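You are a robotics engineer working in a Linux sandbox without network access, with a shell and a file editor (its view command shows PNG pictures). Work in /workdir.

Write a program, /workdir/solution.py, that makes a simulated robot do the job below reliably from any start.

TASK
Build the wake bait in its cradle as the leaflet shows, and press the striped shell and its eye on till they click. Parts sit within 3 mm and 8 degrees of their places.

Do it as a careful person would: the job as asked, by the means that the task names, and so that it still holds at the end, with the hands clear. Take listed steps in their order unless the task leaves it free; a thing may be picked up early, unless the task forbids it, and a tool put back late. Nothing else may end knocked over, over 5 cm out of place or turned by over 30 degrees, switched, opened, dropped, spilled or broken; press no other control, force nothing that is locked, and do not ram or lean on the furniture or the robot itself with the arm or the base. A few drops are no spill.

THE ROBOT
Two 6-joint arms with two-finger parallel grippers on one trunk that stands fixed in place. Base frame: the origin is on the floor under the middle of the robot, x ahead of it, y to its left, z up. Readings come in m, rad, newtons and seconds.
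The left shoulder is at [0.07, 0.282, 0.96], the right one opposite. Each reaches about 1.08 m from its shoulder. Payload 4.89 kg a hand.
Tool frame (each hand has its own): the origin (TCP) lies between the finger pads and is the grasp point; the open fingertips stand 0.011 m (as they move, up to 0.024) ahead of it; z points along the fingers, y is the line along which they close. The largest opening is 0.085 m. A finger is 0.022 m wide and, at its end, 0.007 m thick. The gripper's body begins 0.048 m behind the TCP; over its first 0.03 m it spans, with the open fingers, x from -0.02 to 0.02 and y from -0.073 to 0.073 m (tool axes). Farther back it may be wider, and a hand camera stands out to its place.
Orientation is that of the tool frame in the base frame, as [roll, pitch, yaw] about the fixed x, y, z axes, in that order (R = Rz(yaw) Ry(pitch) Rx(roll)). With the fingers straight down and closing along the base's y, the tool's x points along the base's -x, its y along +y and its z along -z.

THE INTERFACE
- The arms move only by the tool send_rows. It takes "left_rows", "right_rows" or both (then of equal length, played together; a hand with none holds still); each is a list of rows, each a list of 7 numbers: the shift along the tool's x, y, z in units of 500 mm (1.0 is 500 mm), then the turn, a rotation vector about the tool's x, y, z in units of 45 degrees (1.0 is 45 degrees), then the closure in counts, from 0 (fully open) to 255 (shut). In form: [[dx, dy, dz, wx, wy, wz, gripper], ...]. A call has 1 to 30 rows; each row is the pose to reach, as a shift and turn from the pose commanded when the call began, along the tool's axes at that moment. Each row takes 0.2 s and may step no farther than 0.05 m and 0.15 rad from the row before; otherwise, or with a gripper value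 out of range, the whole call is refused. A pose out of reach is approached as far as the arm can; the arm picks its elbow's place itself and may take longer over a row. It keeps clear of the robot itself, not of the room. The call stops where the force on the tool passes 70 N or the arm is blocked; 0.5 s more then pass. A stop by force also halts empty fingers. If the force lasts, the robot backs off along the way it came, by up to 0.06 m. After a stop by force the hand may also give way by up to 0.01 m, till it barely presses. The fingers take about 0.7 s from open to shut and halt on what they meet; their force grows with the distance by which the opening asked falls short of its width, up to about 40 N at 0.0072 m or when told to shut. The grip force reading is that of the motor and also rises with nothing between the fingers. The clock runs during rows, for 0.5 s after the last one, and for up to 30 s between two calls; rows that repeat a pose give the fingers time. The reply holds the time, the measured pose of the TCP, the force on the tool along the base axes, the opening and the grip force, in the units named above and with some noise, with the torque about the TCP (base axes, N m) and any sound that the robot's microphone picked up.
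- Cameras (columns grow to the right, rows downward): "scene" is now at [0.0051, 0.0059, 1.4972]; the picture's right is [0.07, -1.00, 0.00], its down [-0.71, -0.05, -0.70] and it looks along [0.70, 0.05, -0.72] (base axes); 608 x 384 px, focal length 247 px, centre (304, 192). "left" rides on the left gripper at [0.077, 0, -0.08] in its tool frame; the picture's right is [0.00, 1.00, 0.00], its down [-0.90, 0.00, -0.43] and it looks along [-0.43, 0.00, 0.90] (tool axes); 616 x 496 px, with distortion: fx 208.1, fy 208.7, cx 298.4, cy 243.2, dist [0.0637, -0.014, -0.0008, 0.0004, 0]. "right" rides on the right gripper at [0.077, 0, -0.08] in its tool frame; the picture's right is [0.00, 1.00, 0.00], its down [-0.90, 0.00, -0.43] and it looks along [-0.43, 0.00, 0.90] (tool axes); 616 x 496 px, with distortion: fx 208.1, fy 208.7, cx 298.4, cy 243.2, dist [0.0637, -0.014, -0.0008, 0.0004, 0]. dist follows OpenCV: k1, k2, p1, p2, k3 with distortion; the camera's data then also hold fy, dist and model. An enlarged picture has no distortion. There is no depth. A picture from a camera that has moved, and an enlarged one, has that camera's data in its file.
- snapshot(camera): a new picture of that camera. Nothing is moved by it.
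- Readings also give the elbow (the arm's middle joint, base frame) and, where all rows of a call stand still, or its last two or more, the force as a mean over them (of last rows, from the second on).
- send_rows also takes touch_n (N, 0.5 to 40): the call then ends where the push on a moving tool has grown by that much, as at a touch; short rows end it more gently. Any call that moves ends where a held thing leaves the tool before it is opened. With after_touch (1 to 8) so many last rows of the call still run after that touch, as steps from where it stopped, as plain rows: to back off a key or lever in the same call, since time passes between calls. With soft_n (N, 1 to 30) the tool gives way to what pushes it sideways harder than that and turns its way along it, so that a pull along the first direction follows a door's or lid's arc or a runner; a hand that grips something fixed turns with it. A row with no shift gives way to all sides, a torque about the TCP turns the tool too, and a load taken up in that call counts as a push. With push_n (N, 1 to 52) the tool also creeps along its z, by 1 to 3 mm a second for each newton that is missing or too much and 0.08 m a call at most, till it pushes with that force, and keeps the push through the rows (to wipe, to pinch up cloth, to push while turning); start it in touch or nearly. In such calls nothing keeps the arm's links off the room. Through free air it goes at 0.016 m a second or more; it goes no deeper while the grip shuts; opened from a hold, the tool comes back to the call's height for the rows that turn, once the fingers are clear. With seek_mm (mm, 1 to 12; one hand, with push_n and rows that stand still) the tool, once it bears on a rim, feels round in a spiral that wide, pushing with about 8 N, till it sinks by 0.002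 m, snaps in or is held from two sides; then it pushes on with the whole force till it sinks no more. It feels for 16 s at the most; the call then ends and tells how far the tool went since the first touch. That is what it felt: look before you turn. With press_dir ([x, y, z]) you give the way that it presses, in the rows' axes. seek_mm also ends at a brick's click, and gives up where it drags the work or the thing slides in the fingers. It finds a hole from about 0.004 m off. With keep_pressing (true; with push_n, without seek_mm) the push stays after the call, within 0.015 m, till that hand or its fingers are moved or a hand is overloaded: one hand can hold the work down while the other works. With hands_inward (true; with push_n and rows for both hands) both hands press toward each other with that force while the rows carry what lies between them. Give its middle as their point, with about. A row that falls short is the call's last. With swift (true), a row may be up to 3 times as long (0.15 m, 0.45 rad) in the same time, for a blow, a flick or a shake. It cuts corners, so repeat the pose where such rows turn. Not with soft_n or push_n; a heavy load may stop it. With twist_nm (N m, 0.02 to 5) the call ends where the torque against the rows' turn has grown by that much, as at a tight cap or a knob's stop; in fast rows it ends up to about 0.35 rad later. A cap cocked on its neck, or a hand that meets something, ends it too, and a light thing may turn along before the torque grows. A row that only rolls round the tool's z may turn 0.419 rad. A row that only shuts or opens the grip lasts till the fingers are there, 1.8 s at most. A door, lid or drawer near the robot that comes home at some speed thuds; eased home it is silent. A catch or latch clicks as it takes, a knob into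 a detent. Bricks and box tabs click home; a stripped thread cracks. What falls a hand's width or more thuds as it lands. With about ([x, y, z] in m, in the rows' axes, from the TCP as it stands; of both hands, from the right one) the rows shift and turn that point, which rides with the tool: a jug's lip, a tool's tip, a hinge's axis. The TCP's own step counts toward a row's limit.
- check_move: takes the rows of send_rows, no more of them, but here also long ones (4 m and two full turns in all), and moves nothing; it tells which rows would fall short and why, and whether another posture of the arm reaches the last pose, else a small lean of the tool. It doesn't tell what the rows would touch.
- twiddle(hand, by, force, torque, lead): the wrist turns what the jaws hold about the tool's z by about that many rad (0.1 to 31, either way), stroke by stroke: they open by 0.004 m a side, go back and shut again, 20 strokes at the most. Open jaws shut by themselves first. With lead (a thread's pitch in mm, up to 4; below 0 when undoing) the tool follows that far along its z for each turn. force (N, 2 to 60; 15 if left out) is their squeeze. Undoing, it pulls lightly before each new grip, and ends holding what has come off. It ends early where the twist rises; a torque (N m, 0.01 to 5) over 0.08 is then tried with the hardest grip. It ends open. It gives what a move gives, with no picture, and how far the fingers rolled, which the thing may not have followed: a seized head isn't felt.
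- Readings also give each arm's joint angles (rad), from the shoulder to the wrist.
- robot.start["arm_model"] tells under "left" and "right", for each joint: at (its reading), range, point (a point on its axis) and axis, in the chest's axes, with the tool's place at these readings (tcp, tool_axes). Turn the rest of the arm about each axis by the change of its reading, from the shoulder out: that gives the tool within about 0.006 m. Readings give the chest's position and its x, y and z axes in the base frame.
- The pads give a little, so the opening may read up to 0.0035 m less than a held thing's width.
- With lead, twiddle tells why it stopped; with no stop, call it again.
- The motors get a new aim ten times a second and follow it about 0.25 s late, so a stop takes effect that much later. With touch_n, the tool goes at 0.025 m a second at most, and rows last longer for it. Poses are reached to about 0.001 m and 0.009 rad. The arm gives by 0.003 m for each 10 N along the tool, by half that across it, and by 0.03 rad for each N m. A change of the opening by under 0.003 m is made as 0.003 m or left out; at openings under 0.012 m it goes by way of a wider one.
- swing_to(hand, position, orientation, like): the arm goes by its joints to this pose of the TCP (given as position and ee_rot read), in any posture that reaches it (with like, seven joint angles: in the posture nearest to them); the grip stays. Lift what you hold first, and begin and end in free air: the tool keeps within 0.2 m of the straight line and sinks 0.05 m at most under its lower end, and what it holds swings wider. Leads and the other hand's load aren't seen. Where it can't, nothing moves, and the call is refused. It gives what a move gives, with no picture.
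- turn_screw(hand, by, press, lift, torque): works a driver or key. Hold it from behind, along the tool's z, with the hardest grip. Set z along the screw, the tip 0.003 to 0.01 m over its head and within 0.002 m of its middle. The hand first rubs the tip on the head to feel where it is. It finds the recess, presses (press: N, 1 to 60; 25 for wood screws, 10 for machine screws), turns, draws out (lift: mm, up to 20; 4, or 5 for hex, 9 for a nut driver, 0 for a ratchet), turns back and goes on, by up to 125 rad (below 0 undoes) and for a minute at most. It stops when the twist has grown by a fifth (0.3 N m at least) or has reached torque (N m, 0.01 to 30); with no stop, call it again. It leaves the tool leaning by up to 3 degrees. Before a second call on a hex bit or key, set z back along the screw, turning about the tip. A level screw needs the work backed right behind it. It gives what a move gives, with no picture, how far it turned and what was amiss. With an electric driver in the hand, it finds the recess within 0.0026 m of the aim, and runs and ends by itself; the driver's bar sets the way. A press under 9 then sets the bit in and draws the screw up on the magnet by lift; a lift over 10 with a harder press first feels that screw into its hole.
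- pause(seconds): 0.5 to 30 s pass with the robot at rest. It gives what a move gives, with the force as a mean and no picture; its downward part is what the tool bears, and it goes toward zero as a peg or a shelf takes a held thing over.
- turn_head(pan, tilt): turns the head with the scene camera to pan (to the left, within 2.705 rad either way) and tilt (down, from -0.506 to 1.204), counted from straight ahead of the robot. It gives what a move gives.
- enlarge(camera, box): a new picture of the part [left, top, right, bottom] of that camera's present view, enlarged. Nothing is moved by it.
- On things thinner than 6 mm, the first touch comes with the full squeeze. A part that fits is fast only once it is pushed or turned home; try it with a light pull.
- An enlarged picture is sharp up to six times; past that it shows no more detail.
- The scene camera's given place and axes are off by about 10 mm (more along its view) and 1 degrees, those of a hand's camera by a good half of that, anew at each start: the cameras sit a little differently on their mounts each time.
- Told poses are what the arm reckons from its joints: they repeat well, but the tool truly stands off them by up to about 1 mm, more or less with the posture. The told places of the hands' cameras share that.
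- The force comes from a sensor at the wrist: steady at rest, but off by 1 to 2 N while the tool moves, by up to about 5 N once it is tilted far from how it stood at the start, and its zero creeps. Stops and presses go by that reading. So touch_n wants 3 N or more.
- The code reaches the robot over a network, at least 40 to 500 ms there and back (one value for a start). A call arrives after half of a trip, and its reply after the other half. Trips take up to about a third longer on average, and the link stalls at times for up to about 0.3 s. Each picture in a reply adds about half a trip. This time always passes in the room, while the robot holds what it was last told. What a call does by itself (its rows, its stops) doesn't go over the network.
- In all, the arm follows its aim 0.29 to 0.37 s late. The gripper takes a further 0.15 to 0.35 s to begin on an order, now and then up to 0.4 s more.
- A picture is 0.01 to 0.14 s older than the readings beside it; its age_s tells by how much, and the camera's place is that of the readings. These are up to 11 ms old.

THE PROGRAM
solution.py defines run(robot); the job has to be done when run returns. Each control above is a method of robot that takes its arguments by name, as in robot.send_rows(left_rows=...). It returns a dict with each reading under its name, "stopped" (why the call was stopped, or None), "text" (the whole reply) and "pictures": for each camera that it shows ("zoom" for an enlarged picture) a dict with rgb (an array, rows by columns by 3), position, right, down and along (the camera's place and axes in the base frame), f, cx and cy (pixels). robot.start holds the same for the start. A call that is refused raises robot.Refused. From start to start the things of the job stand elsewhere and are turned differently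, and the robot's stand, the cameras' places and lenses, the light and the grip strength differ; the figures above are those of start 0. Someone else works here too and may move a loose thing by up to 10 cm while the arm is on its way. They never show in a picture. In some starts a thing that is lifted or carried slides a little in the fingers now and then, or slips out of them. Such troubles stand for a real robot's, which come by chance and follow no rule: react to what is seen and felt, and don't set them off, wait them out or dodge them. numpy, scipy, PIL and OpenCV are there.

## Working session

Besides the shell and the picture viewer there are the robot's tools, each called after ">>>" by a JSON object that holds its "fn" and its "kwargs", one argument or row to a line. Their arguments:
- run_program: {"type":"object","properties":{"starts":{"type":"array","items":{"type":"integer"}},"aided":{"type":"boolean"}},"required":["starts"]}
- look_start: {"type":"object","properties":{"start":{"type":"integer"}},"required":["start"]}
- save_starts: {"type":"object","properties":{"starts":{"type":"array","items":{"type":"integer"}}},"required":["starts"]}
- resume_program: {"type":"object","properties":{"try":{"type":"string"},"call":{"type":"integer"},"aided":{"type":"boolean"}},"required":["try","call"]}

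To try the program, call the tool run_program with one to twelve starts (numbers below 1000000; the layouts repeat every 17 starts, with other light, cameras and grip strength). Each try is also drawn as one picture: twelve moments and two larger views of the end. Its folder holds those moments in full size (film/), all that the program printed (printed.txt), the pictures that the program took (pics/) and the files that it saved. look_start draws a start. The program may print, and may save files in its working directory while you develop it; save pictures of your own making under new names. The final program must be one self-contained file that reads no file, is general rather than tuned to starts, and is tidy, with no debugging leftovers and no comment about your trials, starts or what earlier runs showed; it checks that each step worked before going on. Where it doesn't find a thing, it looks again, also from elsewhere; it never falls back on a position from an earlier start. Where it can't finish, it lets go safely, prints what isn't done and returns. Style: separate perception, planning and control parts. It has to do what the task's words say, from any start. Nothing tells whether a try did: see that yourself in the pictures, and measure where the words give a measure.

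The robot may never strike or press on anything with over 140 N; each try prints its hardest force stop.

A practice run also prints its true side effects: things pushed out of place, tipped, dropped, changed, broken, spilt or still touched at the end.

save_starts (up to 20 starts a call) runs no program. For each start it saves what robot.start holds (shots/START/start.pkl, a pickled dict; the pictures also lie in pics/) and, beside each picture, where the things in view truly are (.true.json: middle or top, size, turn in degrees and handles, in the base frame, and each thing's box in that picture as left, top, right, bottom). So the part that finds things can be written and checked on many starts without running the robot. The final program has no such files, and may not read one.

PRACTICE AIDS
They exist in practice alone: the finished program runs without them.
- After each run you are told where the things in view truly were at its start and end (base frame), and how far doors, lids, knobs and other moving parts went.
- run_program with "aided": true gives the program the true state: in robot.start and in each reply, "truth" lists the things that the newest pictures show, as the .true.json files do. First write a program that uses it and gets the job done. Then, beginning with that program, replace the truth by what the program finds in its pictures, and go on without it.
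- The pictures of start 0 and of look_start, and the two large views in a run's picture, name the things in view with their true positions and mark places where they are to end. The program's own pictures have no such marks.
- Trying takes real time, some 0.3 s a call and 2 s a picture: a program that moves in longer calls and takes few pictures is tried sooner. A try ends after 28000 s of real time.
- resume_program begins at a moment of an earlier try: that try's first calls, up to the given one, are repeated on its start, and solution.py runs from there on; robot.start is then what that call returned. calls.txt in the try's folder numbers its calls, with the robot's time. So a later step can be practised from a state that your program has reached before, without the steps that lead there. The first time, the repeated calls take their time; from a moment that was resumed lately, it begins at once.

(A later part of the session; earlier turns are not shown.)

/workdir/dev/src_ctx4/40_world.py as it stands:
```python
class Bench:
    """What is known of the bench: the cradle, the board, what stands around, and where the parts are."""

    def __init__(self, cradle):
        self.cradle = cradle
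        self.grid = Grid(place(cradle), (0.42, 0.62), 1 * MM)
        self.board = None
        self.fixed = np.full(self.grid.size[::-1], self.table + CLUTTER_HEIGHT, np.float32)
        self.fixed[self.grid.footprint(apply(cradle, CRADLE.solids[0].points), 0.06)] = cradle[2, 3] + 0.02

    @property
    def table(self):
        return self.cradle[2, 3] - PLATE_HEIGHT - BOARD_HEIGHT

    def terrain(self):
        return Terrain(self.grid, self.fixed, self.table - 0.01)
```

```bash
cd /workdir; cat src/10_head.py src/15_solid.py src/20_hand.py src/25_kit.py
```

```text
"""Build the wake bait in its cradle, in the order of the leaflet.

The file has five parts: geometry and the kit's measures, perception, planning, control, and the job.
Lengths are in metres; a pose is a 4x4 matrix in the base frame unless its name says otherwise.
"""
import collections
import contextlib
import functools
import itertools
from dataclasses import dataclass, replace

import cv2
import numpy as np
from scipy import ndimage
from scipy.linalg import block_diag
from scipy.optimize import least_squares
from scipy.spatial import ConvexHull, cKDTree
from scipy.spatial.transform import Rotation

# ======================================================================================
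# Geometry
# ======================================================================================

MM = 1e-3
X, Y, Z = np.eye(3)


class Trouble(Exception):
    """A step did not work."""


class Surprise(Trouble):
    """The bench is not as it was last seen."""


def unit(v):
    v = np.asarray(v, float)
    return v / np.maximum(np.linalg.norm(v, axis=-1, keepdims=True), 1e-12)


def pose(p=(0, 0, 0), rot=np.eye(3)):
    p, rot = np.asarray(p, float), np.asarray(rot, float)
    out = np.zeros(np.broadcast_shapes(p.shape[:-1], rot.shape[:-2]) + (4, 4))
    out[..., :3, :3], out[..., :3, 3], out[..., 3, 3] = rot, p, 1
    return out


def shift(x=0.0, y=0.0, z=0.0):
    return pose([x, y, z])


def turn(axis, angle=1.0):
    vec = np.asarray(angle, float)[..., None] * np.asarray(axis, float)
    return pose(rot=Rotation.from_rotvec(vec.reshape(-1, 3)).as_matrix().reshape(vec.shape + (3,)))


def inv(t):
    return np.linalg.inv(t)


def place(t):
    return t[..., :3, 3]


def apply(t, points):
    return np.asarray(points) @ np.swapaxes(t[..., :3, :3], -1, -2) + (place(t) if t.ndim == 2 else place(t)[..., None, :])


def rotvec(t):
    return Rotation.from_matrix(t[..., :3, :3]).as_rotvec()


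def heading(t):
    return np.arctan2(t[..., 1, 0], t[..., 0, 0])


def level(t):
    """The pose with its tilt taken out."""
    return pose(place(t), turn(Z, heading(t))[:3, :3])


def distance(a, b):
    return np.linalg.norm(place(a) - place(b), axis=-1)


def angle_between(a, b):
    return np.arccos(np.clip((unit(a) * unit(b)).sum(-1), -1, 1))


def swing(a, b):
    """The least turn that takes direction a to direction b."""
    return turn(unit(np.cross(a, b)), angle_between(a, b))


def nudged(t, step):
    """The pose shifted by step[:3] and turned about its own origin by step[3:], along the outer axes."""
    return pose(place(t) + step[:3], (turn(step[3:]) @ t)[:3, :3])


def slanted(azimuth, angle):
    """The direction that lies at an angle from straight up, toward an azimuth."""
    return np.array([np.sin(angle) * np.cos(azimuth), np.sin(angle) * np.sin(azimuth), np.cos(angle)])


def wrap(angle):
    return (angle + np.pi) % (2 * np.pi) - np.pi


def circle(radius, centre=(0, 0, 0), n=40):
    a = np.arange(n) * 2 * np.pi / n
    return np.c_[radius * np.cos(a), radius * np.sin(a), 0 * a] + centre


def tilts(rings):
    """No turn, then rings of turns about level axes, each ring given as (angle, count)."""
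    return turn(np.vstack([0 * X, *(circle(angle, n=count) for angle, count in rings)]))


def spins(count):
    return turn(Z, np.arange(count) * 2 * np.pi / count)


def pairs(first, second):
    """Every product of a pose from the first stack and one from the second."""
    return (first[:, None] @ second[None]).reshape(-1, 4, 4)


def lathe(profile, n=40):
    return np.vstack([circle(r * MM, (0, 0, z * MM), n) for r, z in profile])


def corners(xs, ys, zs):
    return np.array(list(itertools.product(xs, ys, zs)), float)


def trace(loop, step):
    """Evenly spaced points along a closed polygon, with their directions."""
    sides = np.roll(loop, -1, 0) - loop
    ends = np.cumsum(np.linalg.norm(sides, axis=1))
    count = max(8, int(ends[-1] / step))
    s = (np.arange(count) + 0.5) * ends[-1] / count
    i = np.searchsorted(ends, s)
    along = unit(sides[i])
    return loop[i] + sides[i] - along * (ends[i] - s)[:, None], along


class Solid:
    """A convex body, given by its corner points."""

    def __init__(self, points):
        hull = ConvexHull(points)
        self.points = points[hull.vertices]
        self.planes = np.unique(hull.equations.round(6), axis=0)
        self.middle = self.points.mean(0)

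    def silhouette(self, viewpoint):
        """The corner points on its outline, anticlockwise as seen from the viewpoint."""
        back = unit(viewpoint - self.middle)
        u = unit(np.cross(back, np.eye(3)[np.argmin(abs(back))]))
        rays = viewpoint - self.points
        flat = np.c_[rays @ u, rays @ np.cross(back, u)] / (rays @ back)[:, None]
        return self.points[cv2.convexHull(flat.astype(np.float32) * 1000, returnPoints=False)[:, 0]]

    def hides(self, points, viewpoint, margin=0.0):
        """Which points have this body, grown by the margin, between them and the viewpoint."""
        normals = self.planes[:, :3]
        start = points @ normals.T + self.planes[:, 3] - margin
        rate = (viewpoint - points) @ normals.T
        crossing = -start / np.where(abs(rate) < 1e-12, 1e-12, rate)
        enter = np.where(rate < 0, crossing, 0).max(1).clip(0)
        leave = np.where(rate >= 0, crossing, 1).min(1)
        return enter < leave

    def roof(self, at, grid):
        """The cells under this body at a pose, and the height of its top over each."""
        rows, columns = np.nonzero(grid.footprint(apply(at, self.points)))
        planes = self.planes @ inv(at)
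        planes = planes[planes[:, 2] > 0.05]
        flat = grid.corner + grid.cell * np.c_[columns, rows]
        return (rows, columns), (-(flat @ planes[:, :2].T + planes[:, 3]) / planes[:, 2]).min(1)


def box(xs, ys, zs):
    """A block from its bounds in millimetres."""
    return Solid(corners(xs, ys, zs) * MM)


class Grid:
    """Square cells over the bench. An image on it has x along its columns and y along its rows."""

    def __init__(self, centre, half, cell):
        self.corner, self.cell = np.asarray(centre[:2]) - half, cell
        self.size = tuple(int(n) + 1 for n in np.broadcast_to(2 * np.asarray(half) / cell, 2).round())

    def cells(self, points):
        return (points[..., :2] - self.corner) / self.cell

    def index(self, points):
        cells = self.cells(points).round().astype(int).clip(0, np.array(self.size) - 1)
        return cells[..., 1], cells[..., 0]

    def point(self, column, row, height):
        return np.r_[self.corner + self.cell * np.array([column, row]), height]

    def around(self, mask):
        """The part of the grid that holds some cells; the whole grid if there are none."""
        column, row, *size = cv2.boundingRect(mask.astype(np.uint8))
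        half = (np.array(size) - 1) * self.cell / 2
        return Grid(self.point(column, row, 0)[:2] + half, half, self.cell) if min(size) > 1 else self

    def disc(self, radius):
        n = np.arange(-int(radius / self.cell + 0.01), int(radius / self.cell + 0.01) + 1)
        return (np.hypot(n, n[:, None]) <= radius / self.cell + 0.3).astype(np.uint8)

    def footprint(self, points, margin=0.0):
        """The cells under the convex hull of some points."""
        mask = np.zeros(self.size[::-1], np.uint8)
        hull = cv2.convexHull(self.cells(points).astype(np.float32))
        cv2.fillConvexPoly(mask, (hull * 16).round().astype(np.int32), 1, shift=4)
        return cv2.dilate(mask, self.disc(margin)) > 0


# ======================================================================================
# Measures of the hand
# ======================================================================================

FULL_OPENING = 85 * MM
DOWN = pose(rot=np.diag([-1.0, 1.0, -1.0]))
WRIST_BULGE = np.vstack([circle(0.06, n=12), circle(0.042, -0.042 * Z, 8), -0.06 * Z])


def tool_turn(yaw, lean=0.0):
    """Fingers down with the camera toward the robot, then leant (above 0 lifts the camera) and yawed."""
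    return turn(Z, yaw) @ turn(Y, lean) @ DOWN


def tip_reach(opening):
    """How far the fingertips stand ahead of the tool's origin."""
    return np.sqrt(0.057 ** 2 - (opening / 2 - 0.006) ** 2) - 0.0327


def hand_blocks(opening, swept_to=None):
    """Bounds in millimetres of the blocks that enclose the hand; the pads may sweep to a smaller opening."""
    gap, tip = opening / 2 / MM, tip_reach(opening) / MM
    inner = gap if swept_to is None else swept_to / 2 / MM
    far = max(tip, tip_reach(2 * inner * MM) / MM)
    blocks = [((-20, 20), (-62, 62), (-100, -46)), ((-56, 38), (-38, 38), (-125, -82)),
              ((-40, 40), (-40, 40), (-190, -125)), ((60, 100), (-20, 20), (-120, -80))]
    for s in (1, -1):
        blocks += [((-11, 11), (s * inner, s * (gap + 7.5)), (tip - 38, far)),
                   ((-7, 7), (s * (gap + 7), s * (gap + 13.5)), (tip - 38, tip - 6)),
                   ((-15, 15), (s * gap, s * (gap + 31)), (tip - 56, tip - 39)),
                   ((-20, 20), (s * gap, s * min(73, gap + 48)), (-80, tip - 56))]
    return blocks


def hand_solids(tool, opening):
    """The fingers and the palm as bodies that block a view."""
    return [(box(*bounds), tool) for bounds in hand_blocks(opening) if bounds[2][1] > -80]


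@functools.lru_cache(maxsize=None)
def hand_points(opening_mm, sweep_mm=0):
    """Points all over the hand, and the berth that each needs because of their spacing."""
    points, berths = [], []
    for bounds in hand_blocks(opening_mm * MM, (opening_mm - sweep_mm) * MM):
        spacing, berth = (4, 0) if bounds[2][1] > -10 else (13, 5)
        lattice = corners(*(np.linspace(low, high, int(np.ceil(abs(high - low) / spacing)) + 1) for low, high in bounds))
        points.append(lattice[np.any([np.isin(lattice[:, i], bounds[i]) for i in range(3)], 0)])
        berths += [berth] * len(points[-1])
    return np.vstack(points) * MM, np.array(berths) * MM


def fingertips(width, opening):
    """Points on the ends of the fingers, shut to a width and opened; for arrays of both."""
    width, opening = np.broadcast_arrays(width, opening)
    edges = [(width / 2, tip_reach(width)), (opening / 2 + 3.5 * MM, tip_reach(opening)),
             (opening / 2 + 7.5 * MM, tip_reach(opening)), (width / 2 + 7.5 * MM, tip_reach(width))]
    return np.stack([np.stack([0 * y + x * MM, side * y, z], -1) for y, z in edges for side in (1, -1) for x in (-11, 0, 11)], -2)


def hand_hulls(width, opening):
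    """Lower and upper corners of four boxes that hold the hand: pads, body, wrist and camera."""
    tip, half = tip_reach(width) / MM, opening / 2 / MM + 13.5
    return MM * np.array([[(-11, -half, tip - 39), (11, half, tip)], [(-20, -73, -100), (20, 73, tip - 39)],
                          [(-56, -40, -190), (40, 40, -82)], [(60, -20, -120), (100, 20, -80)]])


# ======================================================================================
# Measures of the kit
# ======================================================================================

@dataclass(eq=False)
class Shape:
    """What a camera can see of a thing: convex bodies, flat rims (loop, normal), and thin bright lines."""
    name: str
    tint: str
    solids: list
    rims: tuple = ()
    lines: tuple = ()
    outlined: int = 1      # how many of the solids show their silhouette

    def bodies(self):
        """The solids, and the lines given some thickness."""
        return self.solids + [Solid((line[:, None] + corners(*[(-1, 1)] * 3) * WIRE_RADIUS).reshape(-1, 3)) for line in self.lines]

    def bulk(self):
        """Points all over it."""
        step = max(1.5 * MM, self.size / 40)
        loops = [body.silhouette(axis) for body in self.bodies for axis in (X, Y, Z)]
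        return np.vstack([trace(loop, step)[0] for loop in loops] + [loop for loop in loops if len(loop) < 9])

    def size(self):
        return np.ptp(np.vstack([body.points for body in self.bodies]), axis=0).max()


def prism(profile, half_thickness):
    return Solid(np.array([(x, y, z) for y, z in profile for x in (-half_thickness, half_thickness)]) * MM)


def plug(radius):
    """Body and end faces of a chamfered cylinder 18 mm long."""
    body = Solid(lathe([(radius - 1, -9), (radius, -8), (radius, 8), (radius - 1, 9)]))
    return body, [(circle((radius - 1) * MM, s * 9 * MM * Z), s * Z) for s in (1, -1)]


def dome(side):
    """A shell's outer body, above (1) or below (-1) its flat face."""
    a = np.linspace(0, np.pi, 17)
    across, up = np.sign(np.cos(a)) * abs(np.cos(a)) ** 0.6, np.sin(a).clip(0) ** 0.6
    return Solid(np.vstack([np.c_[0 * a + x, w * across, side * h * up] for x, w, h in STATIONS]))


# A shell's frame lies in its flat face, x toward the tail, y toward the back. Stations: x, half width, height.
STATIONS = MM * np.array([(-95, 6, 5), (-91, 12, 9), (-82, 18, 12.5), (-65, 23, 15.5), (-40, 26, 17.3),
                          (-10, 26.5, 17.5), (20, 25, 16.8), (50, 21, 15), (75, 16.5, 12.5), (95, 12, 10)])
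OUTLINE = np.vstack([STATIONS * [1, -1, 0], STATIONS[::-1] * [1, 1, 0]])
SHELL_DEPTH = STATIONS[:, 2].max()
HANGER_SEATS = [shift(x * MM, y * MM) @ turn(Z, np.radians(wire))
                for x, y, wire in ((-78, 0, 180), (-46, -8.5, -90), (52, -4, -90), (78, 0, 0))]
SLUG_SEATS = [shift(x * MM, -8.5 * MM) for x in (-22, 2, 26)]
BALL_SEATS = [shift(x * MM, 10.5 * MM) for x in (-10, -34, 14)]
POCKETS = [circle(r * MM, place(seat)) for seats, r in ((HANGER_SEATS, 5.27), (SLUG_SEATS, 5.77), (BALL_SEATS, 7.56))
           for seat in seats]
PEGS = MM * np.array([(-87.5, 21.7, 0), (-87.5, -21.7, 0), (68, 23.2, 0), (68, -23.2, 0), (101, 0, 0)])
SOCKET = np.array([-64, 7, 15.5]) * MM
PLATE_HEIGHT, BOARD_HEIGHT = 16 * MM, 8.5 * MM
USUAL_HEIGHT = 0.76                                     # of a bench: a first guess for the head's camera
FIXTURE_HEIGHT, CLUTTER_HEIGHT, LEAFLET_HEIGHT = 15 * MM, 85 * MM, 320 * MM

POCKETED = Shape("pocketed shell", "white", [dome(-1)], [(loop, Z) for loop in (OUTLINE, *POCKETS)], outlined=0)
STRIPED = Shape("striped shell", "paint", [dome(1)], [(circle(r * MM, SOCKET), Z) for r in (2.8, 6.9)])
BOARD_EDGE = corners((-0.17, 0.17), (-0.28, 0.28), (0,))[[0, 2, 3, 1]]
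BOARD = Shape("board", "board", [Solid(np.vstack([BOARD_EDGE, BOARD_EDGE - BOARD_HEIGHT * Z]))], [(BOARD_EDGE, Z)], outlined=0)
CRADLE = Shape("cradle", "blue", [box((-120, 120), (-60, 60), (-16, 0))]
               + [Solid(lathe([(5, 0), (5, 13), (3, 15)], 16) + peg) for peg in PEGS], lines=(OUTLINE + 0.6 * MM * Z,), outlined=0)
PLATE = Shape("cradle", "blue", CRADLE.solids[:1], [(corners((-0.12, 0.12), (-0.06, 0.06), (0,))[[0, 2, 3, 1]], Z)], outlined=0)
EYE_SOCKET = Shape("socket", "paint", [Solid(lathe([(7, -1), (7, 0)]) + SOCKET)], STRIPED.rims, outlined=0)
SLUG = Shape("slug", "grey", [plug(5.5)[0]], plug(5.5)[1])
BARREL = Shape("hanger", "brass", [plug(5)[0]], plug(5)[1])
WIRE_RADIUS = 0.8 * MM
WIRE = (np.array([(5.5, 0, 0), (19.5, 0, 0)]) * MM, circle(4.1 * MM, 24 * MM * X))
BARE_WIRE = Shape("hanger", "brass", BARREL.solids, lines=WIRE, outlined=0)
HANGER = Shape("hanger", "brass", BARREL.solids, BARREL.rims, WIRE)
BALL = Shape("ball", "grey", [Solid(lathe([(7 * np.sin(a), 7 * np.cos(a)) for a in np.linspace(0.1, np.pi - 0.1, 19)], 32))])
EYE = Shape("eye", "red", [Solid(lathe([(7, -2.5), (7, 3), (6, 5), (3.7, 6.5)])), Solid(lathe([(2.4, -6.5), (2.4, -2.5)], 20))],
            [(circle(3.7 * MM, 6.5 * MM * Z), Z), (circle(2.4 * MM, -6.5 * MM * Z), -Z)], outlined=2)
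LIP = Shape("lip", "lime", [prism([(y, s * z) for y, z in side for s in (1, -1)], 1.5)
                            for side in (((-24, 11.5), (-19, 17.5), (-9, 17.5), (6, 8)), ((6, 7.5), (22.7, 7.5), (24, 6.2)))],
            outlined=2)
FLIPS = turn(X, [0, np.pi])
SYMMETRIES = {POCKETED: spins(1), STRIPED: spins(1), HANGER: FLIPS, SLUG: pairs(spins(24), FLIPS), EYE: spins(24),
              LIP: turn(Y, [0, np.pi]), BALL: pairs(tilts(((0.25, 8), (0.5, 12))), spins(24))}

SHELLS = (POCKETED, STRIPED)
AXES = {BALL: 0 * Z[None], SLUG: Z[None], EYE: Z[None]}     # the directions that count, for parts that are round
LEADING_POINTS = {shape: MM * np.array(points) for shape, points in (
    (POCKETED, [(-85, 0, 0), (70, 0, 0)]), (STRIPED, [(-75, 0, 0), (70, 0, 0)]), (HANGER, [(0, 0, -9), (12, 0, 0)]),
    (SLUG, [(0, 0, -9)]), (BALL, [(0, 0, 0)]), (LIP, [(0, 8, -7.5), (0, 24, -7.5)]), (EYE, [(0, 0, -6.5)]))}


def askew(shape, first, second):
    """The angle by which two poses of a shape differ, its symmetries left aside."""
    axes, turns = AXES.get(shape, np.eye(3)), (inv(first) @ second @ SYMMETRIES[shape])[:, :3, :3]
    return np.linalg.norm(axes @ turns - axes, axis=2).max(1).min()


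@dataclass(eq=False)
class Step:
    """One part of the lure, with its seat in the frame of the pocketed shell."""
    name: str
    shape: Shape
    seat: np.ndarray
    entry: float                # height over its seat at which it meets what it goes into
    sunk: float                 # height over its seat below which it is in
    drop: float = 0.0           # how far it may fall into its seat when let go
    floor: float = 0.0          # level in the shell's frame that the fingertips stay above
    crown: np.ndarray = None    # where it is pressed, in the shell's frame


STEPS = [
    Step("pocketed shell", POCKETED, shift(), 15 * MM, 3.5 * MM, floor=-SHELL_DEPTH),
    *(Step(f"{name} hanger", HANGER, seat, 9 * MM, 5 * MM, 3 * MM)
      for name, seat in zip(("nose", "front belly", "rear belly", "tail"), HANGER_SEATS)),
    *(Step(f"{name} slug", SLUG, seat, 9 * MM, 5 * MM, 3 * MM) for name, seat in zip(("front", "middle", "rear"), SLUG_SEATS)),
    *(Step(f"{name} ball", BALL, shift(z=0.7 * MM) @ seat, 7 * MM, 6 * MM, 4.5 * MM)
      for name, seat in zip(("middle", "front", "rear"), BALL_SEATS)),
    Step("diving lip", LIP, shift(-63 * MM, -31.5 * MM, MM), 6.5 * MM, 2.5 * MM),
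    Step("striped shell", STRIPED, shift(), 9 * MM, 2.5 * MM, crown=np.array([-10 * MM, 0, SHELL_DEPTH])),
    Step("eye", EYE, pose(SOCKET + 2.5 * MM * Z), 3 * MM, 1.2 * MM, floor=SOCKET[2] + 0.5 * MM, crown=SOCKET + 9 * MM * Z),
]
LOWER_SHELL, UPPER_SHELL = (step for step in STEPS if step.shape in (POCKETED, STRIPED))
```

```bash
cd /workdir; cat src/30_view.py src/34_fit.py src/36_bench.py
```

```text
# ======================================================================================
# Perception: pictures
# ======================================================================================

def camera_pose(picture):
    axes = np.transpose([picture["right"], picture["down"], picture["along"]])
    return pose(picture["position"], Rotation.from_matrix(axes).as_matrix())


def ramp(value, zero, one):
    return np.clip((value - zero) / (one - zero), 0, 1)


def blur(image, sigma):
    return cv2.GaussianBlur(image, (0, 0), sigma)


def sample(image, pixels):
    """Image values between the pixels."""
    flat = np.ascontiguousarray(pixels.reshape(-1, pixels.shape[-2], 2), np.float32)
    values = cv2.remap(image, flat, None, cv2.INTER_LINEAR, borderMode=cv2.BORDER_REPLICATE)
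    return values.reshape(pixels.shape[:-1] + image.shape[2:])


# Membership in a colour class, from red over green (a), green over blue (b) and brightness.
# All three are logarithmic and counted from the colour of the kit's board.
TINTS = {
    "blue": lambda a, b, light: ramp(a + b, -0.18, -0.3) * ramp(b, -0.06, -0.14),
    "board": lambda a, b, light: ramp(b, 0.13, 0.07) * ramp(light, 0.55, 0.35) * ramp(a - b, -0.3, -0.2) * ramp(a, 0.2, 0.1),
    "red": lambda a, b, light: ramp(a - 0.5 * b, 0.3, 0.55) * ramp(b, 0.8, 0.5),
    "brass": lambda a, b, light: ramp(b - 1.2 * a, 0.22, 0.42) * ramp(a, 0.06, 0.16) * ramp(a, 0.58, 0.43),
    "wood": lambda a, b, light: ramp(a, 0.14, 0.22) * ramp(a, 0.7, 0.5) * ramp(b, 0.18, 0.28) * ramp(b - 1.2 * a, 0.42, 0.22),
    "lime": lambda a, b, light: ramp(b - 1.5 * a, 0.16, 0.27) * ramp(a, -0.2, -0.1) * ramp(a, 0.2, 0.12) * ramp(b, 0.8, 0.6),
    "paint": lambda a, b, light: ramp(b, 0.45, 0.7),
    "white": lambda a, b, light: ramp(light, 0.3, 0.55) * ramp(np.hypot(a - 0.07, b - 0.12), 0.22, 0.14),
    "grey": lambda a, b, light: ramp(np.hypot(a - 0.05, b - 0.07), 0.33, 0.2) * ramp(light, 0.8, 0.55),
}


class View:
    """A picture without distortion, with the pose of its camera and the images derived from it."""

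    def __init__(self, picture, lens=None, blockers=()):
        self.rgb, self.f = picture["rgb"], picture["f"]
        self.centre = np.array([picture["cx"], picture["cy"]]) - 0.5
        self.told, self.lens, self.blockers = camera_pose(picture), lens, list(blockers)
        self.tints = {}

    @property
    def camera(self):
        return self.told @ self.lens.correction if self.lens else self.told

    @property
    def origin(self):
        return place(self.camera)

    def project(self, points):
        local = (points - self.origin) @ self.camera[:3, :3]
        return self.f * local[..., :2] / np.maximum(local[..., 2:], 1e-3) + self.centre

    def pixel_size(self, point):
        return max((point - self.origin) @ self.camera[:3, 2], 0.01) / self.f

    def inside(self, pixels, border=2):
        return ((pixels >= border) & (pixels < np.array(self.rgb.shape[1::-1]) - 1 - border)).all(-1)

    def sees(self, points):
        pixels = self.project(points)
        return self.inside(pixels) & (sample(self.open, pixels[None])[0] > 0.5)

    def open(self):
        """1 where the camera's own hand is not in the way, else not a number."""
        mask = np.ones(self.rgb.shape[:2], np.float32)
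        for solid, where in self.blockers:
            cv2.fillConvexPoly(mask, cv2.convexHull(self.project(apply(where, solid.points)).astype(np.int32)), 0)
        return np.where(cv2.erode(mask, np.ones((9, 9))) > 0, mask, np.nan)

    def soft(self):
        return blur(self.rgb.astype(np.float32), 0.8)

    def colour(self):
        """Red over green, green over blue, and brightness, counted from the board's."""
        red, green, blue = cv2.split(np.log(self.soft + 10) - (self.lens.board_colour if self.lens else 0))
        return red - green, green - blue, green

    def tint(self, name):
        if name not in self.tints:
            self.tints = {name: TINTS[name](*self.colour()).astype(np.float32)}
        return self.tints[name]

    def overhead(self, image, grid, height):
        """An image of this view laid onto a level grid; not a number where the view does not reach."""
        to_camera = self.camera[:3, :3].T @ np.c_[grid.cell * X, grid.cell * Y, grid.point(0, 0, height) - self.origin]
        to_pixels = np.array([[self.f, 0, self.centre[0]], [0, self.f, self.centre[1]], [0, 0, 1]])
        return cv2.warpPerspective((image.T * self.open.T).T, to_pixels @ to_camera, grid.size,
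                                   flags=cv2.WARP_INVERSE_MAP | cv2.INTER_LINEAR, borderValue=[np.nan] * 3)


class HandCamera:
    """A hand's camera: its optics, its told mount, and the corrections found for its mount and colours."""

    def __init__(self, picture, tool):
        self.optics = {key: picture[key] for key in ("f", "fy", "cx", "cy", "dist")}
        self.size = np.array(picture["rgb"].shape[1::-1])
        self.told_mount = inv(tool) @ camera_pose(picture)
        self.correction = np.eye(4)
        self.board_colour = np.zeros(3, np.float32)

    @property
    def mount(self):
        return self.told_mount @ self.correction

    def frame(self, tool, target, span):
        """The box of the raw picture that shows the given width around a point."""
        local = apply(inv(tool @ self.mount), target)
        flat = local[:2] / local[2]
        square, optics = flat @ flat, self.optics
        bend = 1 + optics["dist"][0] * square + optics["dist"][1] * square ** 2
        middle = flat * bend * [optics["f"], optics["fy"]] + [optics["cx"], optics["cy"]]
        half = self.size / 2 * np.clip(span * optics["f"] / local[2] / self.size[0], 1 / 6.1, 0.9)
        middle = np.clip(middle, half, self.size - half)
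        return [int(round(v)) for v in (*(middle - half), *(middle + half))]


# ======================================================================================
# Perception: fitting shapes to edges
# ======================================================================================

@dataclass
class Marks:
    """Points on a thing's visible edges and lines in one view, with the edge's direction and the picture's direction across it."""
    points: np.ndarray
    along: np.ndarray
    across: np.ndarray
    kind: np.ndarray


SILHOUETTE, RIM, LINE = range(3)
POSTURE_ERROR = 0.7 * MM


def marks(shape, at, view, step, blockers=()):
    viewpoint = apply(inv(at), view.origin)
    loops = [(solid.silhouette(viewpoint), SILHOUETTE, solid) for solid in shape.solids[:shape.outlined]]
    loops += [(loop, RIM, None) for loop, normal in shape.rims if unit(viewpoint - loop.mean(0)) @ normal > 0.15]
    loops += [(loop, LINE, None) for loop in shape.lines]
    pieces = []
    for loop, kind, owner in loops:
        points, along = trace(loop, step)
        seen = np.ones(len(points), bool)
        for solid in shape.solids:
            if solid is not owner:
                seen &= ~solid.hides(points, viewpoint, 0.2 * MM if kind == SILHOUETTE else -0.2 * MM)
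        pieces.append(np.c_[points, along, np.full(len(points), kind)][seen])
    table = np.vstack(pieces)
    points = apply(at, table[:, :3])
    pixels = view.project(points)
    along = unit(view.project(apply(at, table[:, :3] + 1e-4 * table[:, 3:6])) - pixels)
    seen = view.inside(pixels)
    for solid, where in (*view.blockers, *blockers):
        back = inv(where)
        seen &= ~solid.hides(apply(back, points), apply(back, view.origin), 0.6 * MM)
    return Marks(table[seen, :3], table[seen, 3:6], np.c_[-along[:, 1], along[:, 0]][seen], table[seen, 6].astype(int))


def probe(view, found, at, reach, tint=None, slip=0):
    """Search across each mark for its edge or line: where that lies in the picture, and how sure it is (0 to 1).

    From afar a line is a bright ridge; from close by it is a pair of edges.
    """
    size = view.pixel_size(place(at))
    pixels = view.project(apply(at, found.points)) + slip / size
    reach = max(reach / size, 1.5)
    pitch, width = max(0.5, reach / 16), max(0.9, 0.6 * MM / size)
    offsets = np.arange(-np.ceil((reach + 3 * width) / pitch), np.ceil((reach + 3 * width) / pitch) + 1) * pitch
    comb = pixels[:, None] + offsets[:, None] * found.across[:, None]
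    beside = found.across[:, None, ::-1] * [1.5, -1.5]
    profile = (sample(view.soft, comb + beside) + sample(view.soft, comb - beside)) / 2
    level = 30 + ndimage.gaussian_filter1d(profile.mean(2), 3 / pitch, axis=1)
    slope = ndimage.gaussian_filter1d(profile, max(0.8 / pitch, 1), axis=1, order=1)
    response = np.linalg.norm(slope, axis=2) / min(pitch, 0.8) / level
    if tint:
        inner = sample(view.tint(tint), comb - max(2.0, 0.5 * MM / size) * found.across[:, None])
        response *= np.where((found.kind == SILHOUETTE)[:, None], 0.1 + 0.9 * inner, 1)
    if size < WIRE_RADIUS / 3.2:
        half = round(WIRE_RADIUS / size / pitch)
        line = np.sqrt(np.roll(response, half, 1) * np.roll(response, -half, 1))
    else:
        line = -2 * ndimage.gaussian_filter1d(profile.mean(2), width / pitch, axis=1, order=2) * (width / pitch) ** 2 / level
    response = np.where((found.kind == LINE)[:, None], line.clip(0), response)
    peaks = (response >= np.roll(response, 1, 1)) & (response >= np.roll(response, -1, 1)) & (abs(offsets) <= reach)
    best = (np.sqrt(response) * peaks * np.exp(-0.5 * (offsets / reach) ** 2)).argmax(1).clip(1, len(offsets) - 2)
    rows = np.arange(len(best))
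    before, peak, after = (response[rows, best + i] for i in (-1, 0, 1))
    offset = offsets[best] + pitch * np.clip(0.5 * (before - after) / np.minimum(before - 2 * peak + after, -1e-9), -1, 1)
    sure = ramp(peak, 0.012, 0.05) * peaks[rows, best]
    return pixels + offset[:, None] * found.across, sure


@dataclass(eq=False)
class Fit:
    """A thing's fitted pose, the share of its marks that the pictures bear out, and its score in a search."""
    shape: Shape
    pose: np.ndarray
    support: float
    likeness: float = 0.0


def fit(shape, at, views, reaches, slack, blockers=(), frame=np.eye(4)):
    """Fit a shape's pose to the edges in some views, which may each be a little off against the others.

    The search narrows through the reaches (mm). Slack tells how far the guess may be off,
    along (mm) and about (degrees) the axes of the frame.
    """
    guess, axes, slips = at, np.kron(np.eye(2), frame[:3, :3].T), np.zeros((len(views), 2))
    stiffness = block_diag(axes.T @ np.diag(1 / np.r_[np.array(slack[:3]) * MM, np.radians(slack[3:])] ** 2) @ axes,
                           np.eye(slips.size) / (POSTURE_ERROR if len(views) > 1 else 1e-6) ** 2)
    step = float(np.clip(np.ptp(shape.solids[0].points) / 70, 0.7 * MM, 1.6 * MM))
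    votes = []
    for reach in np.array(reaches) * MM:
        tint = shape.tint if reach > 2.5 * MM else None
        clues = [(i, view, marks(shape, at, view, step, blockers)) for i, view in enumerate(views)]
        clues = [(i, view, found, *probe(view, found, at, reach, tint, slips[i])) for i, view, found in clues if len(found.points) >= 10]
        if not clues:
            return Fit(shape, at, 0.0)
        for narrowing in (1, 0.7, 0.5, 0.3):
            matrix, votes = stiffness.copy(), []
            pull = stiffness @ np.r_[place(guess) - place(at), rotvec(guess @ inv(at)), -slips.ravel()]
            for i, view, found, edges, sure in clues:
                points, size = apply(at, found.points), view.pixel_size(place(at))
                pixels = view.project(points)
                miss = (((edges - pixels) * size - slips[i]) * found.across).sum(1)
                rate = np.stack([((view.project(points + 1e-5 * axis) - pixels) * found.across).sum(1)
                                 for axis in (X, Y, Z)], 1) * size / 1e-5
                rate = np.c_[rate, np.cross(points - place(at), rate), np.kron(np.eye(len(views))[i], found.across)]
                scale = max(reach * narrowing / 2, 0.6 * size, 0.08 * MM)
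                weight = sure / (1 + (miss / scale) ** 2) ** 2 / (3 * scale) ** 2
                matrix += rate.T @ (rate * weight[:, None])
                pull += rate.T @ (miss * weight)
                votes.append(sure * (abs(miss) < max(1.2 * size, 0.3 * MM)))
            change = np.linalg.solve(matrix, pull)
            at, slips = nudged(at, change[:6]), slips + change[6:].reshape(-1, 2)
    return Fit(shape, at, float(np.concatenate(votes).mean()))


def sighting(view, cradle):
    """The cradle's marks in a view, with the places in the picture where they were found."""
    found = marks(CRADLE, cradle, view, 2 * MM)
    edges, sure = probe(view, found, cradle, 0.8 * MM)
    return view, found.points[sure > 0.5], found.across[sure > 0.5], edges[sure > 0.5]


def calibrate(sightings, guess):
    """Correct the hand cameras' mounts so that all sightings agree on a level cradle; returns its pose and the scatter left."""
    lenses = list(dict.fromkeys(view.lens for view, *_ in sightings))

    def misses(change):
        at = nudged(guess, change[:6])
        for lens, step in zip(lenses, change[6:].reshape(-1, 6)):
            lens.correction = nudged(np.eye(4), step)
        out = [((view.project(apply(at, points)) - edges) * across).sum(1) * view.pixel_size(place(at)) / MM
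               for view, points, across, edges in sightings]
        return np.concatenate(out + [change[6:] * 10, 1500 * at[2, :2]])

    rough = least_squares(misses, np.zeros(6 + 6 * len(lenses)), x_scale=1e-3).x
    exact = least_squares(misses, rough, loss="soft_l1", f_scale=0.15, x_scale=1e-3).x
    return level(nudged(guess, exact[:6])), np.percentile(abs(misses(exact)), 90) * MM


# ======================================================================================
# Perception: the bench and the large things on it
# ======================================================================================

def consensus(layers, least=1):
    """The mean of overhead images where at least so many views reach, else 0."""
    count = total = 0
    for layer in layers:
        reached = np.isfinite(layer)
        count, total = count + reached.astype(np.uint8), total + np.where(reached, layer, 0)
    return np.where(count >= least, total / np.maximum(count, 1), 0).astype(np.float32)


def morphed(mask, operation, disc):
    return cv2.morphologyEx(mask.astype(np.uint8), operation, disc) > 0


def find_large(shape, views, grid, height, slack, allowed=True):
    """Fit the board, the cradle or a shell where its outline best holds its colour; the slack is that of its height."""
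    colour = consensus([view.overhead(view.tint(shape.tint), grid, height) for view in views])
    body = shape.solids[0].points
    stencil, turns, scores = Grid((0, 0), (np.ptp(body) // grid.cell // 1.5 + 6) * grid.cell, grid.cell), spins(90)[:45], []
    for at in turns:
        inside, grown = (stencil.footprint(apply(at, body), margin) for margin in (0, 15 * MM))
        kernel = inside / inside.sum() - 0.7 * (grown & ~inside) / (grown & ~inside).sum()
        scores.append(cv2.filter2D(colour, -1, kernel, borderType=cv2.BORDER_CONSTANT) * allowed)
    i, row, column = np.unravel_index(np.argmax(scores), np.shape(scores))
    guess = pose(grid.point(column, row, height)) @ turns[i]
    reaches = [reach for reach in (12, 6, 3, 1.5, 0.8) if reach * MM > 0.8 * views[0].pixel_size(place(guess))]
    fits = [fit(shape, guess @ flip, views, reaches, (20, 20, slack, slack / 4, slack / 4, 10)) for flip in spins(2)]
    return max(fits, key=lambda each: each.support)


def median_colour(views, points):
    """The logarithmic colour that most of the points show."""
    colours = np.vstack([sample(view.soft, view.project(points)[None])[0][view.sees(points)] for view in views])
    return np.log(np.median(colours, 0) + 10)


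def stands(views, grid, board):
    """The cells on which the wooden stands are; the lip counts with the stand that it hides."""
    layers = [consensus((view.overhead(view.tint("wood") + view.tint("lime"), grid, board[2, 3] + height) for view in views), 2)
              for height in (0.5 * FIXTURE_HEIGHT, 0.9 * FIXTURE_HEIGHT)]
    mask = morphed((np.max(layers, 0) > 0.65) & grid.footprint(apply(board, BOARD_EDGE)), cv2.MORPH_OPEN, grid.disc(2 * MM))
    return morphed(mask, cv2.MORPH_CLOSE, grid.disc(3 * MM))


def bare_table(views, grid, board):
    """The cells where the views show the same green as right around the board."""
    rim = trace(apply(board, BOARD_EDGE + np.sign(BOARD_EDGE) * 15 * MM), 5 * MM)[0] - BOARD_HEIGHT * Z
    layers = []
    for view in views:
        a, b, light = view.colour()
        colour, seen = blur(np.dstack([(b - a) / 2, light]), 2.5), view.sees(rim)
        if seen.sum() > 20:
            green, light = cv2.split(colour - np.median(sample(colour, view.project(rim[seen])[None])[0], 0))
            layers.append(view.overhead(ramp(abs(green), 0.026, 0.018) * ramp(light, -0.6, -0.4), grid, rim[0, 2]))
    return consensus(layers) > 0.4


def clutter(free, grid):
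    """The cells of the large things that stand on the table, from those that are seen to be free."""
    free = morphed(free, cv2.MORPH_OPEN, grid.disc(4 * MM))
    front = np.argmax(free.mean(0) > 0.3)
    taken = ~free & (np.arange(free.shape[1]) > front)
    return morphed(morphed(taken, cv2.MORPH_OPEN, grid.disc(18 * MM)), cv2.MORPH_DILATE, grid.disc(2 * MM))
```

```bash
cd /workdir; cat src/38_parts.py src/40_world.py
```

```text
# ======================================================================================
# Perception: the small parts
# ======================================================================================

class Sheet:
    """A view laid onto the part of a level grid that it covers, with its edges as vectors of twice their angle."""

    def __init__(self, view, grid, height):
        grid = grid.around(np.isfinite(view.overhead(view.open, grid, height)))
        self.view, self.grid, self.height = view, grid, height
        smoothing = 0.4 * grid.cell * view.f / (view.origin[2] - height)
        colour = view.overhead(np.log(blur(view.soft, max(smoothing, 0.3)) + 20), grid, height)
        dx, dy = (cv2.Sobel(colour, cv2.CV_32F, *order) / 8 for order in ((1, 0), (0, 1)))
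        edges = np.dstack([(dx * dx - dy * dy).sum(2), (2 * dx * dy).sum(2)])
        self.reached = np.isfinite(edges[..., 0])
        self.edges = blur(np.nan_to_num(edges / (np.hypot(edges[..., :1], edges[..., 1:]) + 0.04 ** 2)), 0.7)

    def cells(self, points):
        """Where points appear on the sheet."""
        rays = points - self.view.origin
        return self.grid.cells(self.view.origin + rays * (self.height - self.view.origin[2]) / rays[..., 2:])

    def lifted(self, image, grid, height):
        """An image on the sheet as it would lie on another grid, at another height."""
        corner, step = self.cells(np.array([grid.point(0, 0, height), grid.point(1, 1, height)]))
        return cv2.warpAffine(image, np.c_[np.diag(step - corner), corner], grid.size,
                              flags=cv2.WARP_INVERSE_MAP | cv2.INTER_LINEAR, borderValue=np.nan)

    def roundness(self):
        """How far the edges run round each cell like those of a small part, on all sides alike."""
        n = np.arange(-14 * MM, 14.1 * MM, self.grid.cell)
        angle, ring = np.arctan2(n[:, None], n), np.exp(-0.5 * ((np.hypot(n, n[:, None]) - 6.6 * MM) / (2.3 * MM)) ** 2)
        waves = [np.cos(2 * angle), np.sin(2 * angle), np.cos(angle), np.sin(angle), 1]
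        *harmonics, mean = (sum(cv2.filter2D(self.edges[..., i], -1, wave * waves[i] * ring / ring.sum()) for i in (0, 1))
                            for wave in waves)
        return (mean - np.maximum(0.7 * np.hypot(*harmonics[:2]), np.hypot(*harmonics[2:]))).clip(0)

    def match(self, shape, at, offsets):
        """How well the shape's marks meet edges, for its pose shifted by each offset."""
        found = marks(shape, at, self.view, 1.5 * MM)
        if len(found.points) < 8:
            return np.zeros(len(offsets))
        cells = self.cells(apply(at, found.points))
        along = self.cells(apply(at, found.points + 1e-4 * found.along)) - cells
        angle = 2 * np.arctan2(along[:, 0], -along[:, 1])
        edges = sample(self.edges, cells + (self.cells(place(at) + offsets) - self.cells(place(at)))[:, None])
        wave = np.c_[np.cos(angle), np.sin(angle)].astype(np.float32)
        met = (edges[..., 0] * wave[:, 0] + edges[..., 1] * wave[:, 1]).clip(-0.2, 0.6)
        return met.mean(1) - 0.7 * np.linalg.norm(met @ (wave - wave.mean(0)), axis=1) / len(wave)


def spots(tint, sheets, grid, ground, allowed):
    """The places where all sheets show something small of this colour, the clearest first."""
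    cues = []
    for sheet in sheets:
        colour = np.nan_to_num(sheet.view.overhead(sheet.view.tint(tint), sheet.grid, sheet.height))
        cue = blur(colour, 5 * MM / grid.cell) if tint == LIP.tint else blur(colour, 2 * MM / grid.cell) * sheet.roundness
        cues.append(np.where(sheet.reached, cue, np.nan).astype(np.float32))
    heights = np.arange(ground.min() + 6 * MM, ground.max() + 26 * MM, 3 * MM)
    layers = np.array([consensus((sheet.lifted(cue, grid, height) for sheet, cue in zip(sheets, cues)), 2) * (height > ground + 5 * MM)
                       for height in heights])
    best = layers.max(0) * allowed
    rows, columns = np.nonzero((best == cv2.dilate(best, grid.disc(7 * MM))) & (best > 0.03))
    order = np.argsort(-best[rows, columns])
    return [grid.point(column, row, heights[layers[:, row, column].argmax()]) for row, column in zip(rows[order], columns[order])]


PLUG_RESTS = tilts(((0.7, 8), (np.pi / 2, 24)))[:-12]
RESTS = {
    SLUG: np.delete(PLUG_RESTS, range(1, 9), 0), BARREL: PLUG_RESTS, BALL: tilts(()),
    EYE: pairs(tilts(((0.5, 6), (1.0, 10), (1.4, 12))), FLIPS),
    LIP: pairs(spins(36), turn(Y, [0, np.pi / 2])),
}


def matches(shape, sheets, poses, across, heights):
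    """Each pose at the best of some offsets, with its score, the best first. Each sheet may be off by one step."""
    offsets = corners(across, across, heights)
    scores = np.array([[sheet.match(shape, at, offsets) for at in poses] for sheet in sheets])
    scores = scores.reshape(-1, len(across), len(across), len(heights))
    scores = (0.3 * scores + 0.7 * ndimage.maximum_filter(scores, (1, 3, 3, 1))).reshape(len(sheets), len(poses), -1).mean(0)
    return [(pose(offsets[scores[i].argmax()]) @ poses[i], scores[i].max()) for i in np.argsort(-scores.max(1))]


def lowest(shape, at):
    return apply(at, shape.bulk)[..., 2].min(-1)


def coloured(shape, at, views):
    """How far the views show a shape's own colour at a pose (0 to 1)."""
    body = shape.solids[0]
    inner = apply(at, body.middle + 0.75 * (body.points - body.middle))
    share = np.median([sample(view.tint(shape.tint), view.project(inner)[None]).mean() for view in views])
    return ramp(share, 0.35, 0.75) if shape.tint == "grey" else ramp(share, 0.1, 0.4)


def recognise(shape, sheets, spot, floor, close):
    """The best pose for a small part that rests on or a little above the floor near a spot; close views get a wider search."""
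    sheets = sorted(sheets, key=lambda sheet: np.linalg.norm(sheet.view.origin - spot) + ~sheet.view.sees(spot[None])[0])[:4]
    sheets = sheets[:max(2, sum(sheet.view.sees(spot[None])[0] for sheet in sheets))]
    views, body = [sheet.view for sheet in sheets], BARREL if shape is HANGER else shape
    rests = [shift(*spot[:2], floor - lowest(body, rest)) @ rest for rest in RESTS[body]]
    steps = 8 if close or shape is LIP else 4
    across = np.arange(-steps, steps + 1) * (2 if shape is LIP else 1.4) * MM

    def refined(shape, at):
        return fit(shape, at, views, (2, 1.2, 0.7), (3, 3, 3, 20, 20, 20))

    fits = []
    for at, score in matches(body, sheets, rests, across, np.arange(0, FIXTURE_HEIGHT, 2 * MM))[:5 if close else 1]:
        fits.append(refined(body, at))
        fits[-1].likeness = score * coloured(body, fits[-1].pose, views)
    found = max(fits, key=lambda each: each.likeness * each.support)
    if shape is not HANGER:
        return found
    turned = found.pose @ spins(60)
    low = lowest(HANGER, turned)
    wires = matches(BARE_WIRE, sheets, turned[low > min(floor, low.max()) - 4 * MM], np.arange(-1, 2) * MM, [0])
    best = max((refined(HANGER, at) for at, _ in wires[:5 if close else 1]), key=lambda each: each.support)
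    return Fit(HANGER, best.pose, best.support, found.likeness)


KINDS = ((HANGER,), (EYE,), (LIP,), (SLUG, BALL))


def kind_of(shape):
    return next(kind for kind in KINDS if shape in kind)


def identify(kind, sheets, spot, floor, close=False):
    """The likeliest of some shapes of one colour near a spot."""
    return max((recognise(shape, sheets, spot, floor, close) for shape in kind), key=lambda found: found.likeness * found.support ** close)


def candidates(kind, sheets, grid, ground, allowed, count):
    """What may be small parts of a kind, the likeliest first and none twice."""
    found = [identify(kind, sheets, spot, ground[grid.index(spot)]) for spot in spots(kind[0].tint, sheets, grid, ground, allowed)[:count]]
    kept = []
    for each in sorted(found, key=lambda each: -each.likeness):
        if each.likeness > 0.1 and all(distance(each.pose, other.pose) > 8 * MM for other in kept):
            kept.append(each)
    return kept


def close_up(kind, views, spot, floor):
    """The small part of a kind that close views show at a spot, if any."""
    found = identify(kind, [Sheet(view, Grid(spot, 0.05, MM), spot[2]) for view in views], spot, floor, close=True)
    return found if found.likeness * found.support > 0.16 else None


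def in_hand(shape, held, tool, view):
    """Fit a part between the pads. One view tells little of its distance, so that is kept unless it is seen to have slid."""
    at, pad_axis = tool @ held, tool[:3, 1]
    across = unit(np.cross(pad_axis, place(at) - view.origin))
    frame, roll = pose(rot=np.c_[across, pad_axis, np.cross(across, pad_axis)]), 5 if shape is HANGER else 1.5

    def fitted(slide, tilt, depth_slack):
        guess = nudged(at, np.r_[slide * MM * across, tilt * min(0.3, 7 * MM / shape.size) * pad_axis])
        return fit(shape, guess, [view], (2.4, 1.2, 0.6), (2, 0.7, depth_slack, roll, 5, roll), frame=frame)

    kept = fitted(0, 0, 0.3)
    slid = max((fitted(slide, tilt, 2) for slide in (0, -3.5, 3.5, -7, 7) for tilt in (0, -1, 1)), key=lambda each: each.support)
    return kept if abs((place(kept.pose) - place(at)) @ across) < MM and kept.support > slid.support - 0.15 else slid


# ======================================================================================
# Perception: what is known of the bench
# ======================================================================================

class Bench:
    """The cradle, the board, what stands around them, the loose parts, and the parts that are built in.

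    A loose part whose support is 0 has not been seen since it was last handled.
    """

    def __init__(self, cradle):
        self.cradle, self.lure = cradle, cradle @ shift(z=SHELL_DEPTH)
        self.board = shift(*cradle[:2, 3], cradle[2, 3] - PLATE_HEIGHT)
        self.grid = Grid(place(cradle), 0.5, 10 * MM)
        self.flat = np.full(self.grid.size[::-1], self.table, np.float32)
        self.fixed = self.flat + CLUTTER_HEIGHT
        self.loose, self.built, self.clicked = [], [], []
        self.stale = True

    @property
    def table(self):
        return self.board[2, 3] - BOARD_HEIGHT

    def move_cradle(self, cradle):
        self.cradle, self.lure = cradle, cradle @ inv(self.cradle) @ self.lure

    def lay_out(self, board):
        """Map the board and the table around it."""
        self.board = board
        self.grid = Grid(place(board), (np.ptp(apply(board, BOARD_EDGE)[:, :2], axis=0) / 2 + 0.13).round(3), MM)
        self.flat = np.where(self.under(BOARD, board), board[2, 3], self.table).astype(np.float32)
        self.fixed = self.flat + CLUTTER_HEIGHT

    def furnish(self, views):
        """Map the stands on the board and the large things around it."""
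        covered = self.under(BOARD, self.board, 6 * MM) | self.under(CRADLE, self.cradle, 8 * MM)
        for part in self.loose:
            covered |= self.under(part.shape, part.pose, 10 * MM)
        taken = clutter(bare_table(views, self.grid, self.board) | covered, self.grid) & ~covered
        behind = np.arange(self.grid.size[0]) > self.grid.cells(apply(self.board, BOARD_EDGE))[:, 0].max()
        wooden = stands(views, self.grid, self.board)
        for shape, at in self.things():
            if shape in SHELLS:
                wooden &= ~self.under(shape, at, 8 * MM)
        self.fixed = self.flat + (taken * np.where(behind, LEAFLET_HEIGHT, CLUTTER_HEIGHT) + wooden * FIXTURE_HEIGHT).astype(np.float32)

    def under(self, shape, at, margin=0.0):
        return self.grid.footprint(apply(at, shape.bulk), margin)

    def seat(self, step):
        """Where a part rests in the lure; one that has still to be pressed home stands a little proud."""
        return self.lure @ shift(z=MM * (step.crown is not None and step not in self.clicked)) @ step.seat

    def seated(self, step, at):
        return distance(self.seat(step), at) < 2.4 * MM and askew(step.shape, self.seat(step), at) < np.radians(7)

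    def over_cradle(self, part):
        return (self.under(CRADLE, self.cradle) & self.under(part.shape, part.pose)).any()

    def base(self):
        """The shape that the next part goes into, with its pose made level at its proper height."""
        shape, at, height = CRADLE, self.cradle, PLATE_HEIGHT
        for step in (LOWER_SHELL, UPPER_SHELL):
            if step in self.built:
                shape, at = step.shape, self.seat(step)
                height = PLATE_HEIGHT + SHELL_DEPTH + distance(at, self.lure)
        return shape, shift(z=self.board[2, 3] + height - at[2, 3]) @ level(at)

    def move_base(self, at):
        shape, _ = self.base()
        if shape is CRADLE:
            self.move_cradle(level(at))
        else:
            self.lure = at @ inv(self.seat(UPPER_SHELL if shape is STRIPED else LOWER_SHELL)) @ self.lure

    def blockers(self, but=None):
        """The bodies of the parts that are built in, as they block a view."""
        return [(solid, self.seat(step)) for step in self.built if step is not but for solid in step.shape.solids]

    def pending(self):
        return [step for step in STEPS if step not in (self.built if step.crown is None else self.clicked)]

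    def things(self):
        """The shapes on the board with their poses."""
        return ([(CRADLE, self.cradle)] + [(step.shape, self.seat(step)) for step in self.built]
                + [(part.shape, part.pose) for part in self.loose])

    def heaped(self, heights, things):
        heights = heights.copy()
        for shape, at in things:
            for body in shape.bodies:
                cells, tops = body.roof(at, self.grid)
                heights[cells] = np.maximum(heights[cells], tops)
        return heights

    def ground(self):
        """The heights of the surfaces on which a small part may lie."""
        plate = np.where(self.under(CRADLE, self.cradle), self.cradle[2, 3], self.flat).astype(np.float32)
        return self.heaped(plate, [thing for thing in self.things() if thing[0] is POCKETED])

    def floor_under(self, part):
        """The height of the surface on which a part rests, its stand left aside."""
        points = apply(part.pose, part.shape.bulk)
        levels = self.ground()[self.grid.index(points)]
        return max(levels[levels < points[:, 2].min() + 3 * MM], default=self.table)

    def open_to_search(self, ground):
        """The cells where a small part may lie that is not yet known."""
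        allowed = self.fixed < ground + 2 * FIXTURE_HEIGHT
        allowed[:, :int(self.grid.cells(apply(self.board, BOARD_EDGE))[:, 0].min() - 60)] = False
        for peg in apply(self.cradle, PEGS):
            allowed &= ~self.grid.footprint(circle(8 * MM, peg))
        for shape, at in self.things()[1:]:
            for loop in POCKETS if shape is POCKETED else [shape.bulk]:
                allowed &= ~self.grid.footprint(apply(at, loop), 3 * MM)
        return allowed

    def add(self, part):
        """Enter a loose part; one that is above the ground has a stand under it."""
        points = apply(part.pose, part.shape.bulk)
        if part.shape is BALL and points[:, 2].min() > self.floor_under(part) + 6 * MM:
            self.fixed[self.grid.footprint(circle(5 * MM, place(part.pose)))] = points[:, 2].min() + 2 * MM
        self.loose.append(part)

    def build(self, step, part):
        self.loose.remove(part)
        self.built.append(step)

    def knows(self, shapes, at):
        """Whether a part of one of these shapes is known to be at about this place."""
        return any(shape in shapes and distance(where, at) < 9.5 * MM for shape, where in self.things())

    def missing(self, shape):
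        """How many parts of a shape are neither built in nor known to lie about."""
        return sum(step.shape is shape for step in STEPS) - sum(each is shape for each, _ in self.things())

    def heights(self, without=None):
        """The height of everything, or of everything but one loose part."""
        if without is None:
            return self.heaped(self.fixed, self.things())
        fixed = np.where(self.under(without.shape, without.pose, MM), self.flat, self.fixed)
        return self.heaped(fixed, [thing for thing in self.things() if thing[1] is not without.pose])
```

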